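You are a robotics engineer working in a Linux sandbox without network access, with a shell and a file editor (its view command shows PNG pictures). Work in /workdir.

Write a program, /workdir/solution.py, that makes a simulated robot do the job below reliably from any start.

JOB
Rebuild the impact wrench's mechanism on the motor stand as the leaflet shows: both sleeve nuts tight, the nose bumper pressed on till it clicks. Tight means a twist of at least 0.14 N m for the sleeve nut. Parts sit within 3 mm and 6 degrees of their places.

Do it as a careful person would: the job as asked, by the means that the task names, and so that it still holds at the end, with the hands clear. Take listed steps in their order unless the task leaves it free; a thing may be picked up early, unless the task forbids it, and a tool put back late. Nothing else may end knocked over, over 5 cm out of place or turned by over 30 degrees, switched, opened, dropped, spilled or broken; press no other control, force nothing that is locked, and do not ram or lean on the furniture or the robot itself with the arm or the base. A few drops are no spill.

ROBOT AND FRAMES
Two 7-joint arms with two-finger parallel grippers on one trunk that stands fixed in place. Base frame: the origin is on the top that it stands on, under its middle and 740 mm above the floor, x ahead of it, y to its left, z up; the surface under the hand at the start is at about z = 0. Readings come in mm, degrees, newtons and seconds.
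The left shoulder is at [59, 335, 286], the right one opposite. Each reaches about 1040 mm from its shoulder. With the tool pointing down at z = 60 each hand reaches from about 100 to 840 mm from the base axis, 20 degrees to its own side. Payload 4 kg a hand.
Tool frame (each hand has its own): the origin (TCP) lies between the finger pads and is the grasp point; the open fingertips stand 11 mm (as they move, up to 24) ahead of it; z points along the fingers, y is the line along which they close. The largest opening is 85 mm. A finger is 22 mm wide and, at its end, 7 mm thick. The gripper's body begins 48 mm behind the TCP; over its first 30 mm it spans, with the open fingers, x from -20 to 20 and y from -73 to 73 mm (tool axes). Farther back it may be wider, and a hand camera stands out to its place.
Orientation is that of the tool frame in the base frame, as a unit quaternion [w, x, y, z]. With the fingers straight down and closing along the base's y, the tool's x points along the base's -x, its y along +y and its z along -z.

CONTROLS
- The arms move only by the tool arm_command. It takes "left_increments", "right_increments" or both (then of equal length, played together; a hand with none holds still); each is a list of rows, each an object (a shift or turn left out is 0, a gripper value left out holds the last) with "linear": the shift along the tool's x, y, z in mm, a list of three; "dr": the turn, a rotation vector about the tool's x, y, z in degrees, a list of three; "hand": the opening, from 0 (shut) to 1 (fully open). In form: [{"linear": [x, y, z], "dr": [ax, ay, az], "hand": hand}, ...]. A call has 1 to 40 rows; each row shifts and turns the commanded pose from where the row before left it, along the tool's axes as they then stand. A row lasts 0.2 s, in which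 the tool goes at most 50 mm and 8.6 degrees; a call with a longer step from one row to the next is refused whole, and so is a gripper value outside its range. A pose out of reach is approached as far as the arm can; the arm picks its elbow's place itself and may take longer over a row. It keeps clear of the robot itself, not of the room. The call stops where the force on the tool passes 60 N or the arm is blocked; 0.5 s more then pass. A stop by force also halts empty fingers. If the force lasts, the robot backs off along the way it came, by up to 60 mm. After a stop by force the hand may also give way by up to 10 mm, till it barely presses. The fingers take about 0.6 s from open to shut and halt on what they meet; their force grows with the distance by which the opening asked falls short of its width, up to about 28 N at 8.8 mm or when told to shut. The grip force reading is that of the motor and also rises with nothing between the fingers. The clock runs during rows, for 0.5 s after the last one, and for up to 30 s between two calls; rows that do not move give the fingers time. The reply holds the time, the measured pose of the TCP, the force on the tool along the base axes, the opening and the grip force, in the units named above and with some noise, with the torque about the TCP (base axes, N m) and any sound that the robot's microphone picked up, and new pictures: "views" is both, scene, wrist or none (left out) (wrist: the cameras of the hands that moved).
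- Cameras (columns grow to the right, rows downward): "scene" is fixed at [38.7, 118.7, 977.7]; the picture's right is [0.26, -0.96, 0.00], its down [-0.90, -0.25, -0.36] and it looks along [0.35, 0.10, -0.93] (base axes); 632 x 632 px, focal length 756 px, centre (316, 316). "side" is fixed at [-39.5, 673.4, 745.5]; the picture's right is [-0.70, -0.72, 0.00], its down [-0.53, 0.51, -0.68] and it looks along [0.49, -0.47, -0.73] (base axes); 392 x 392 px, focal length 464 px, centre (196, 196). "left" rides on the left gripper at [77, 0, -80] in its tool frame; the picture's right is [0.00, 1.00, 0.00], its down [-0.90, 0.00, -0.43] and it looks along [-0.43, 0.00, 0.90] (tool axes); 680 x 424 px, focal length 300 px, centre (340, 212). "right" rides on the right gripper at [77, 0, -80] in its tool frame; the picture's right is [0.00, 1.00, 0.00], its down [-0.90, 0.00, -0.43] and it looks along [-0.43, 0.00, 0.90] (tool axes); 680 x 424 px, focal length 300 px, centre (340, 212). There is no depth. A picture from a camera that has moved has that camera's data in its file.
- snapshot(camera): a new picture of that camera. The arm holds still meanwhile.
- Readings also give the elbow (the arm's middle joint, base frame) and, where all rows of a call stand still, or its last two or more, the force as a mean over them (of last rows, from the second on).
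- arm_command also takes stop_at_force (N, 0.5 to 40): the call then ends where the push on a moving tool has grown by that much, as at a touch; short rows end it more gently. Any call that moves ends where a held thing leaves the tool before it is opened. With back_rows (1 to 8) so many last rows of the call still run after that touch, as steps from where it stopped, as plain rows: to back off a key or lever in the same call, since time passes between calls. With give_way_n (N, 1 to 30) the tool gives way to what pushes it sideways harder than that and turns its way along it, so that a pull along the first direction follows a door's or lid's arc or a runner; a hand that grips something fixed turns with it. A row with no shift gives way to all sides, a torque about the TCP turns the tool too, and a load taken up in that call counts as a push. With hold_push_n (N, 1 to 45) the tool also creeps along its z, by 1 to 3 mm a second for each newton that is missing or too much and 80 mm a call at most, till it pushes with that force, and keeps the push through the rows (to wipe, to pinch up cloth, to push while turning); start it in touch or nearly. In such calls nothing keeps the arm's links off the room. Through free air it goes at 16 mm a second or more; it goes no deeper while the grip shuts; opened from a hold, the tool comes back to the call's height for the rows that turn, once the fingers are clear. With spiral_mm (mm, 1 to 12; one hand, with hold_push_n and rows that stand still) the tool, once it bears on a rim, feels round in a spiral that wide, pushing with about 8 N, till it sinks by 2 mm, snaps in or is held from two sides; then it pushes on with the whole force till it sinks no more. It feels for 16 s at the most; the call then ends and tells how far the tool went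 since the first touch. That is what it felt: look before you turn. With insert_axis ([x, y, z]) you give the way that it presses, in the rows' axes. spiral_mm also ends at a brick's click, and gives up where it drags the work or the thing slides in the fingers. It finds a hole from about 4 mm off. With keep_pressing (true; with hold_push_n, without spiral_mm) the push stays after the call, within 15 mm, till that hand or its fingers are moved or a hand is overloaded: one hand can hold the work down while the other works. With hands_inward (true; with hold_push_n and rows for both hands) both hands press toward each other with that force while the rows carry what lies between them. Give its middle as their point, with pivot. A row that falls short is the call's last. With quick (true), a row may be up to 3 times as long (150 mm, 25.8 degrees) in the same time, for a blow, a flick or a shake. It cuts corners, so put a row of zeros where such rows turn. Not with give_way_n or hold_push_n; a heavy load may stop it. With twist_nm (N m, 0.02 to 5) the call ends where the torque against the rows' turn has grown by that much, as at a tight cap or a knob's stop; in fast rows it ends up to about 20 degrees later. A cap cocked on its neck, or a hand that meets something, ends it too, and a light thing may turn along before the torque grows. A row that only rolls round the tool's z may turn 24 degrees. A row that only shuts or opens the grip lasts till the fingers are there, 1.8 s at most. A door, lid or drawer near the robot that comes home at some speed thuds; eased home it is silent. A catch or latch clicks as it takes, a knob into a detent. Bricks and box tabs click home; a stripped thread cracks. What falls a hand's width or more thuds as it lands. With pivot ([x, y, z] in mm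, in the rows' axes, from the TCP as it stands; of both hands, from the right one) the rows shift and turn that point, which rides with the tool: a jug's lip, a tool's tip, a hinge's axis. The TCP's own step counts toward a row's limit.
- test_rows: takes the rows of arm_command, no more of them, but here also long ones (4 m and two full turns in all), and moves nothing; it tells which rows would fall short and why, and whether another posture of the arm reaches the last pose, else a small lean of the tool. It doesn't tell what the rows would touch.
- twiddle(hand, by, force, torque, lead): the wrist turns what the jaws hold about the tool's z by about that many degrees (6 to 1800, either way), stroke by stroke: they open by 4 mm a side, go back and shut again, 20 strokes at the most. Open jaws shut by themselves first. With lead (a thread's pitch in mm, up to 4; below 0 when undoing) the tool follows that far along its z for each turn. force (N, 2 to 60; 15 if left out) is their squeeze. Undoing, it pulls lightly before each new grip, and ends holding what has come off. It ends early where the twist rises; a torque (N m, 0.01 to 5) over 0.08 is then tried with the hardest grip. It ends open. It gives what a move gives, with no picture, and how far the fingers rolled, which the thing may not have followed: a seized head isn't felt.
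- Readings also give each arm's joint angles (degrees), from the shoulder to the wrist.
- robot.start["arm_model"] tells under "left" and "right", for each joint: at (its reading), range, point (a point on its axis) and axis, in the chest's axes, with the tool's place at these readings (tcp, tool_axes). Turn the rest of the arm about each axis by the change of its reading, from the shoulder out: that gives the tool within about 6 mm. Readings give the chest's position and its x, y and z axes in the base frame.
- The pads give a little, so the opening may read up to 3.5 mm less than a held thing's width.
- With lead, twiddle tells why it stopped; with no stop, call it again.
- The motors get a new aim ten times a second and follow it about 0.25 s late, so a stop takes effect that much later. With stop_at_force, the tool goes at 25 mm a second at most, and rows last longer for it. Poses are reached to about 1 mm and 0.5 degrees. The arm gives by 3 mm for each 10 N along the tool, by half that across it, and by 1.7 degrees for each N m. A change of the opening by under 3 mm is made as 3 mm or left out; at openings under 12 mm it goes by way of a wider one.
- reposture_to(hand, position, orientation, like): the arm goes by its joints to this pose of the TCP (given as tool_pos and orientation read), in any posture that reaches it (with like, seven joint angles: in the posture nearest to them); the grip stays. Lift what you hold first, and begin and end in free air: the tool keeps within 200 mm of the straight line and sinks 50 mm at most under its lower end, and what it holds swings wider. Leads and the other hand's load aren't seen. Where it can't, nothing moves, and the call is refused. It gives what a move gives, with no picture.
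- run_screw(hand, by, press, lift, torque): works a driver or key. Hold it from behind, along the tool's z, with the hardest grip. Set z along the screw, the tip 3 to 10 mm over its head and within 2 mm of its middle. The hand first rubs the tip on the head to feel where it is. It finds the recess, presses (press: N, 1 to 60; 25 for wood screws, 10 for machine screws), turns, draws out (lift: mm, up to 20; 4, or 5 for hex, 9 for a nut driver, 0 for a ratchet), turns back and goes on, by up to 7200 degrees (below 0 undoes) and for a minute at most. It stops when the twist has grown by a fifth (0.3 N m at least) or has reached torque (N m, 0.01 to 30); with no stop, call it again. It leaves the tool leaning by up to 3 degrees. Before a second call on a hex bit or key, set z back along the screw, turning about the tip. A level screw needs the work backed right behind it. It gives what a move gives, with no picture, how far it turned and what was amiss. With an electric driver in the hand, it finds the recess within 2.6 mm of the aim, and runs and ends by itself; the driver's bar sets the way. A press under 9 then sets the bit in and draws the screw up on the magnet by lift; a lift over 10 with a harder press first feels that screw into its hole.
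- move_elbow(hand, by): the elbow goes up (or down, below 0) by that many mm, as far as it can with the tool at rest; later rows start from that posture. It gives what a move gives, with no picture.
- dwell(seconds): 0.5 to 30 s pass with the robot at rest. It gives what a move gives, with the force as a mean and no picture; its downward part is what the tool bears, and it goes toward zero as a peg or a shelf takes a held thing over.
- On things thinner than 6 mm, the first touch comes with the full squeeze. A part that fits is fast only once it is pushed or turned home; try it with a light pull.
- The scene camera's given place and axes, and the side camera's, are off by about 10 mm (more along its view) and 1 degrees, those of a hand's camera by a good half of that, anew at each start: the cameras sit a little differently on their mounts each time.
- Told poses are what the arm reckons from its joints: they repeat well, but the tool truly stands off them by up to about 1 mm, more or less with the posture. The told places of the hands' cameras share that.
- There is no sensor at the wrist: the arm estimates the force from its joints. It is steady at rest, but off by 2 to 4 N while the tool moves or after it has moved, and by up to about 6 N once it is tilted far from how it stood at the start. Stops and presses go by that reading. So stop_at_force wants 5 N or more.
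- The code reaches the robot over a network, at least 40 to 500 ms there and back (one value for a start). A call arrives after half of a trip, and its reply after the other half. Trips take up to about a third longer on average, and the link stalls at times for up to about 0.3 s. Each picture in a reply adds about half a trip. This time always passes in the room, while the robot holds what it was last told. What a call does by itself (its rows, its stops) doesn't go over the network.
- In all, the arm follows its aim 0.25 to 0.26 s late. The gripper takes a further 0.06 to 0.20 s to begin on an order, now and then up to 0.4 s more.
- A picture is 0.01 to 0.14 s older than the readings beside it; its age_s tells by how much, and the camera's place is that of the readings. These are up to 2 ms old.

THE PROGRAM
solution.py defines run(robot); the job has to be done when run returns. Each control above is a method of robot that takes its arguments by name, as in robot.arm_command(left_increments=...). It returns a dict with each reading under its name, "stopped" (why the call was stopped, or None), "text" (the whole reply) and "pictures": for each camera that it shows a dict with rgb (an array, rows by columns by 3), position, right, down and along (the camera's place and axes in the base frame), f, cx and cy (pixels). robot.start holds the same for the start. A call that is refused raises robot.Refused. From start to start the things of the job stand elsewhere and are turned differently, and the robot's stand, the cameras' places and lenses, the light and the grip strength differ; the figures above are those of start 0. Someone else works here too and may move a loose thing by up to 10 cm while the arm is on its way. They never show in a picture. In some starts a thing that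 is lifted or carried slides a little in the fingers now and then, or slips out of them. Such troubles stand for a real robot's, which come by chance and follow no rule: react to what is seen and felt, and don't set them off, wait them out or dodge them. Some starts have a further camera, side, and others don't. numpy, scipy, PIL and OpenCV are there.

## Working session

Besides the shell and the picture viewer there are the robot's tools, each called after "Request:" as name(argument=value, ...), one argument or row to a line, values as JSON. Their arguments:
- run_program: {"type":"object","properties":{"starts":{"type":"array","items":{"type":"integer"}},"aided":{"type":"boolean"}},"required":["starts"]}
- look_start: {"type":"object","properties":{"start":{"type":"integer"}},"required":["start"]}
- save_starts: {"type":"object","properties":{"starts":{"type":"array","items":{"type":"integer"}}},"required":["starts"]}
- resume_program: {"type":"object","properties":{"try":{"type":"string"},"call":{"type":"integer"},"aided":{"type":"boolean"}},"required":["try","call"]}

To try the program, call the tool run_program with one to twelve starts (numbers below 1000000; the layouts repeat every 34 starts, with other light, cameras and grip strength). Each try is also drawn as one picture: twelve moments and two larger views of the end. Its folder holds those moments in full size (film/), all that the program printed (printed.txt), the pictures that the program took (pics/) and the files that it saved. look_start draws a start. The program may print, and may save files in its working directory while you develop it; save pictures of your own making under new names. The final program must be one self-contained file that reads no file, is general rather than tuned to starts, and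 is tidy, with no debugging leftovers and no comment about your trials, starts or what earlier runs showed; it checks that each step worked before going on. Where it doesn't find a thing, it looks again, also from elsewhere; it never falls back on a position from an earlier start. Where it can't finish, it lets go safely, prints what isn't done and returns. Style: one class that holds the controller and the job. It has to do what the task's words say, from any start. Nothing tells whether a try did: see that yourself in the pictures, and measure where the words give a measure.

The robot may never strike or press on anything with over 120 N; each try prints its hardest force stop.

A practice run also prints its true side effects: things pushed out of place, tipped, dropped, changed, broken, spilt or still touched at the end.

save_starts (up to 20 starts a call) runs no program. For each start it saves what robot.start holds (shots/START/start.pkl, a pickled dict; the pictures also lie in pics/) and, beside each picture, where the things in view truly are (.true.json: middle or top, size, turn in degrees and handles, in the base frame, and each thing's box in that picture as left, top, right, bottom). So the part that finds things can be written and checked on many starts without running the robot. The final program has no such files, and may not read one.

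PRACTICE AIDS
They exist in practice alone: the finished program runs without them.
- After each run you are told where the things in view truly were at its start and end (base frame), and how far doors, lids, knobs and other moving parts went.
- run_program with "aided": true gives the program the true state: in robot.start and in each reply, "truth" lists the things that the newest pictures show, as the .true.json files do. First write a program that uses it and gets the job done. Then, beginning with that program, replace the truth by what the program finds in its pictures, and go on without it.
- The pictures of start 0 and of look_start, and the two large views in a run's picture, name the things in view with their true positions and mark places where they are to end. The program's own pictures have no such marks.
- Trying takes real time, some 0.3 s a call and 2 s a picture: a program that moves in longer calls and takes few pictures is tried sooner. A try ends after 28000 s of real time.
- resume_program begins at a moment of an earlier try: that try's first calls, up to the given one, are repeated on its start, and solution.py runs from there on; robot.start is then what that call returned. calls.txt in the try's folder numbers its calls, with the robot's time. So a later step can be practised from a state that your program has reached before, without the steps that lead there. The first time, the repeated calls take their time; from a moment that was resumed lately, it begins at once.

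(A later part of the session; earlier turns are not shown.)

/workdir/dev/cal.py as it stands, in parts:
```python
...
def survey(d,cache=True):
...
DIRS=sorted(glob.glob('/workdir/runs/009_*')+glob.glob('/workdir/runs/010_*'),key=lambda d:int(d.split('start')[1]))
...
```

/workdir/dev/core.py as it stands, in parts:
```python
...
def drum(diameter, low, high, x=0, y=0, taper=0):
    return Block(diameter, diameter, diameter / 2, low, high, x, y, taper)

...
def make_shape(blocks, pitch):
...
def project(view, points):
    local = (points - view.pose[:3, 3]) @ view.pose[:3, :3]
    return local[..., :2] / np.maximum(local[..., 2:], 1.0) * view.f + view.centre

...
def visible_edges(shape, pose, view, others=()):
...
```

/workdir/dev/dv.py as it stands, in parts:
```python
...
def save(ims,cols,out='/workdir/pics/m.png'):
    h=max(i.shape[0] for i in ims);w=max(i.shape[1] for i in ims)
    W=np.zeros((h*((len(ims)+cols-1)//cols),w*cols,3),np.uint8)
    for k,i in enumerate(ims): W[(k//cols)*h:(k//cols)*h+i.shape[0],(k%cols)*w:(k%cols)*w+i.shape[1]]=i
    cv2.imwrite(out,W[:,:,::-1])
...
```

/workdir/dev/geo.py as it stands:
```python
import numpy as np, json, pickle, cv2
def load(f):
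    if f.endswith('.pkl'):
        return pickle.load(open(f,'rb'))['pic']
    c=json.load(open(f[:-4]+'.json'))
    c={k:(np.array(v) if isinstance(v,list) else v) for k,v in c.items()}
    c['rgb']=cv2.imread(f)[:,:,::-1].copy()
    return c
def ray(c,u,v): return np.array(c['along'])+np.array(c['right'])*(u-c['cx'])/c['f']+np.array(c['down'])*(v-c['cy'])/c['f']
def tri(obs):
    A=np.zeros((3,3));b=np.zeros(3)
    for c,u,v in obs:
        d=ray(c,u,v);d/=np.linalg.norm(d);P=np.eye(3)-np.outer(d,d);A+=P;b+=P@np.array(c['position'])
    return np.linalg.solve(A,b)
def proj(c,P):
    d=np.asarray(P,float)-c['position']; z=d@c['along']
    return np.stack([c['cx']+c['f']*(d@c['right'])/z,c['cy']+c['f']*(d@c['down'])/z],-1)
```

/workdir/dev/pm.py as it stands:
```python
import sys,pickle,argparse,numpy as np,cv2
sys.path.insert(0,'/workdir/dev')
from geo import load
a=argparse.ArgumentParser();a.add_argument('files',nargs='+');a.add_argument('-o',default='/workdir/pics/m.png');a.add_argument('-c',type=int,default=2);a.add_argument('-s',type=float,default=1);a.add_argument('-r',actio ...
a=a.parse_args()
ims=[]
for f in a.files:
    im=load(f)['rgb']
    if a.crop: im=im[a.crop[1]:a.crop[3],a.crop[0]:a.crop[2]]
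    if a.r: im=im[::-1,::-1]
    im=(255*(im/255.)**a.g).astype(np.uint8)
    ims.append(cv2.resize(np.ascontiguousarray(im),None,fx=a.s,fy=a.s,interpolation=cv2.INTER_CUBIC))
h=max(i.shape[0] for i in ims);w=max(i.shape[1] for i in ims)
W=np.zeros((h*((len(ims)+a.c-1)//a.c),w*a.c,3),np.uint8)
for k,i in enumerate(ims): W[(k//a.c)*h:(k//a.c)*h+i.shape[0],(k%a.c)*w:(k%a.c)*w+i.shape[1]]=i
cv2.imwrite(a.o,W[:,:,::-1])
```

```bash
cd /workdir && cat dev/e3.py | head -30; python3 dev/pm.py runs/006_start9/g{0,1,2,3,4,5,6,7,8}.pkl -c 3 -s 1.0 -g 0.55 --crop 110 0 570 330
```

```text
def run(robot):
    b=B(robot); h='left'
    b.move('right',[350,-330,330],down(-30))
    b.move(h,[270,30,200],down(0))
    for i in range(3):
        b.cmd(h,[{}]); b.show(h,'hold')
    b.move(h,[270,30,60],down(0))
    for i in range(3):
        b.cmd(h,[{}]); b.show(h,'hold')
    for d in (0.2,0.2,0.2,-0.2,-0.2,0.5,-0.5):
        b.cmd(h,[{'linear':[d,0,0]}]); b.show(h,f'x{d}')
    for w in (85,70,55,40,25,10,0):
        b.grip(h,w)
        b.move(h,[270,30,42 if w<80 else 30],down(0))
        b.cmd(h,[{'linear':[0,0,1.]}]*20,stop_at_force=6); b.show(h,'touch')
        if w==85: log(b.last['text'])
        b.cmd(h,[{}]*3); b.show(h,'hold')
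        for i in range(3):
            b.cmd(h,[{'linear':[0,0,1.]},{},{}]); b.show(h,'+1')
        for i in range(3):
            b.cmd(h,[{'linear':[0,0,-2.]},{},{}]); b.show(h,'-2')
        b.move(h,[270,30,55],down(0))
    b.move(h,[330,130,260],down(0))
    b.snap(h,'closed')
    b.move('right',[330,-230,330],down(-90))
    R=down(-90,-90)
    b.move('right',aim([330,130,360],330,R),R); b.snap('right','g0')
    b.move('right',aim([330,130,270],190,R),R); b.snap('right','g1')
    b.move(h,[330,130,260],down(90))
    k=2
```

View /workdir/pics/m.png

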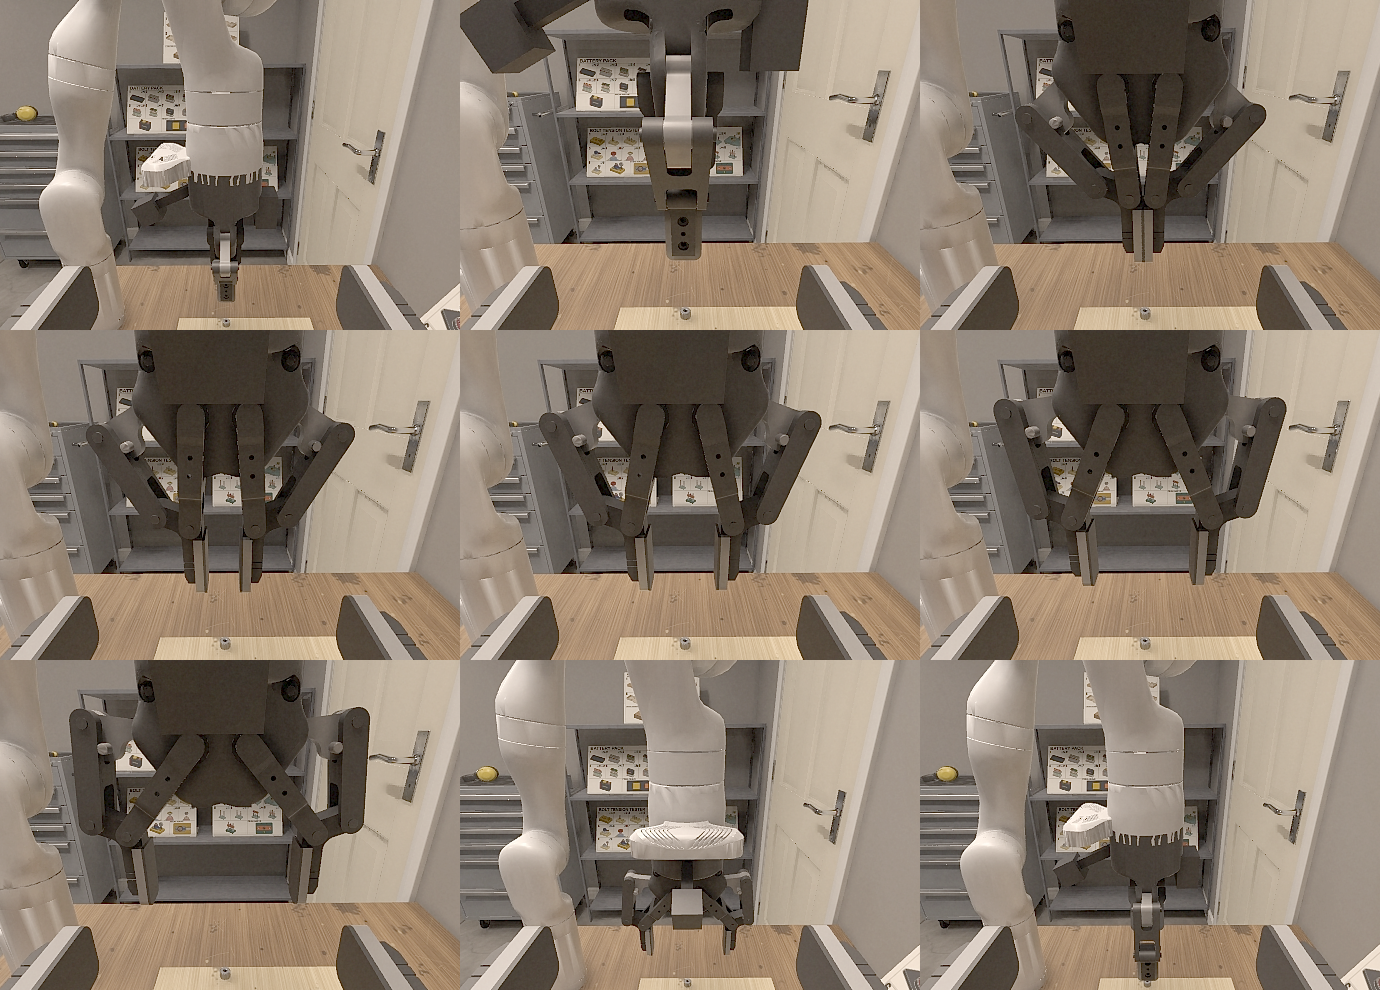

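```bash
cd /workdir/dev && grep -E '^\s+[a-z ]+ \[([0-9]{2}|1[0-3][0-9])\.0' ../all.txt | sed -E 's/\.0//g; s/^\s+//; s/\] \[.*\] (-?[0-9]+) ([0-9]+) .*/] t\2/' | tr '\n' ';'; cat > lf.py <<'EOF'
from det import *
ims=[]
for d in DIRS:
    V,m,S=survey(d); board,res=pickle.load(open(d+'/det.pk','rb'))
    P=S[(S[:,2]>20)&(S[:,0]>board[0,3]+150)]; k=np.ones(len(P),bool)
    for _ in range(5):
        c=np.linalg.lstsq(np.c_[P[k,1:]-[board[1,3],0],np.ones(k.sum())],P[k,0])[0]; r=np.c_[P[:,1:]-[board[1,3],0],np.ones(len(P))]@c-P[:,0]; k=abs(r)<max(2,2.5*np.median(abs(r)))
    print(d[-7:],board[:2,3].round(),k.sum(),'yaw %.1f lean %.1f foot %.1f'%(np.degrees(c[0]),np.degrees(np.arctan2(1,c[1])),c[2]-board[0,3]),(np.percentile(P[k,1],[0,100])-board[1,3]).round(),P[k,2].max().round())
V,m,S=survey(DIRS[0]); s=make_shape([drum(92,0,280,60,330),drum(92,0,280,60,-330),drum(80,0,100),Block(60,60,0,100,200)],4)
for k in (5,6,17,18):
    v=V[k]; i,l=visible_edges(s,np.eye(4),v); im=(v.image**.7*255).astype(np.uint8)
    for u in project(v,l): cv2.circle(im,(int(u[0]),int(u[1])),1,(0,255,0),-1)
    ims.append(im)
save(ims,2)
EOF
python3 lf.py
```

```text
square drive anvil [138, -186, 25] t0;sun gear [131, 153, 6] t0;nose bumper [123, -166, 7] t0;planet gear [117, 247, 6] t0;nose bumper [122, -194, 7] t0;nose bumper [123, -108, 7] t0;spring seat [119, 140, 7] t0;nose bumper [129, 86, 7] t0;spring seat [84, 139, 7] t0;nose bumper [68, -106, 7] t0;nose bumper [116, -42, 7] t0;spring seat [121, 128, 7] t0;nose bumper [137, 16, 7] t0;planet gear [131, 401, 6] t0;sun gear [78, 151, 6] t0;_start0 [366. 164.] 114 yaw -0.1 lean 60.2 foot 160.5 [-193.  159.] 128.0
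_start1 [316.  63.] 132 yaw 0.3 lean 60.0 foot 162.6 [-122.  275.] 135.0
_start3 [366. 164.] 92 yaw -1.3 lean 59.5 foot 159.5 [-203.  163.] 127.0
_start9 [365. -36.] 48 yaw 0.1 lean 59.8 foot 158.7 [-176.  197.] 107.0
start10 [ 366. -136.] 84 yaw -1.5 lean 59.9 foot 159.3 [-156.  232.] 109.0
start11 [366. -35.] 55 yaw -0.0 lean 59.3 foot 159.3 [-176.  197.] 132.0
start13 [365. -35.] 142 yaw -0.5 lean 60.1 foot 164.0 [-182.  215.] 132.0
start14 [366. 164.] 97 yaw 0.3 lean 60.0 foot 159.7 [-198.  141.] 129.0
start17 [366. 115.] 53 yaw -0.4 lean 59.8 foot 167.6 [-168.  212.] 130.0
start22 [366. 164.] 115 yaw -0.0 lean 59.9 foot 160.3 [-198.  172.] 150.0
start29 [315.  64.] 136 yaw -0.2 lean 60.2 foot 167.7 [-204.  193.] 132.0
start32 [367. -35.] 191 yaw -0.9 lean 60.0 foot 166.6 [-174.  224.] 132.0
```

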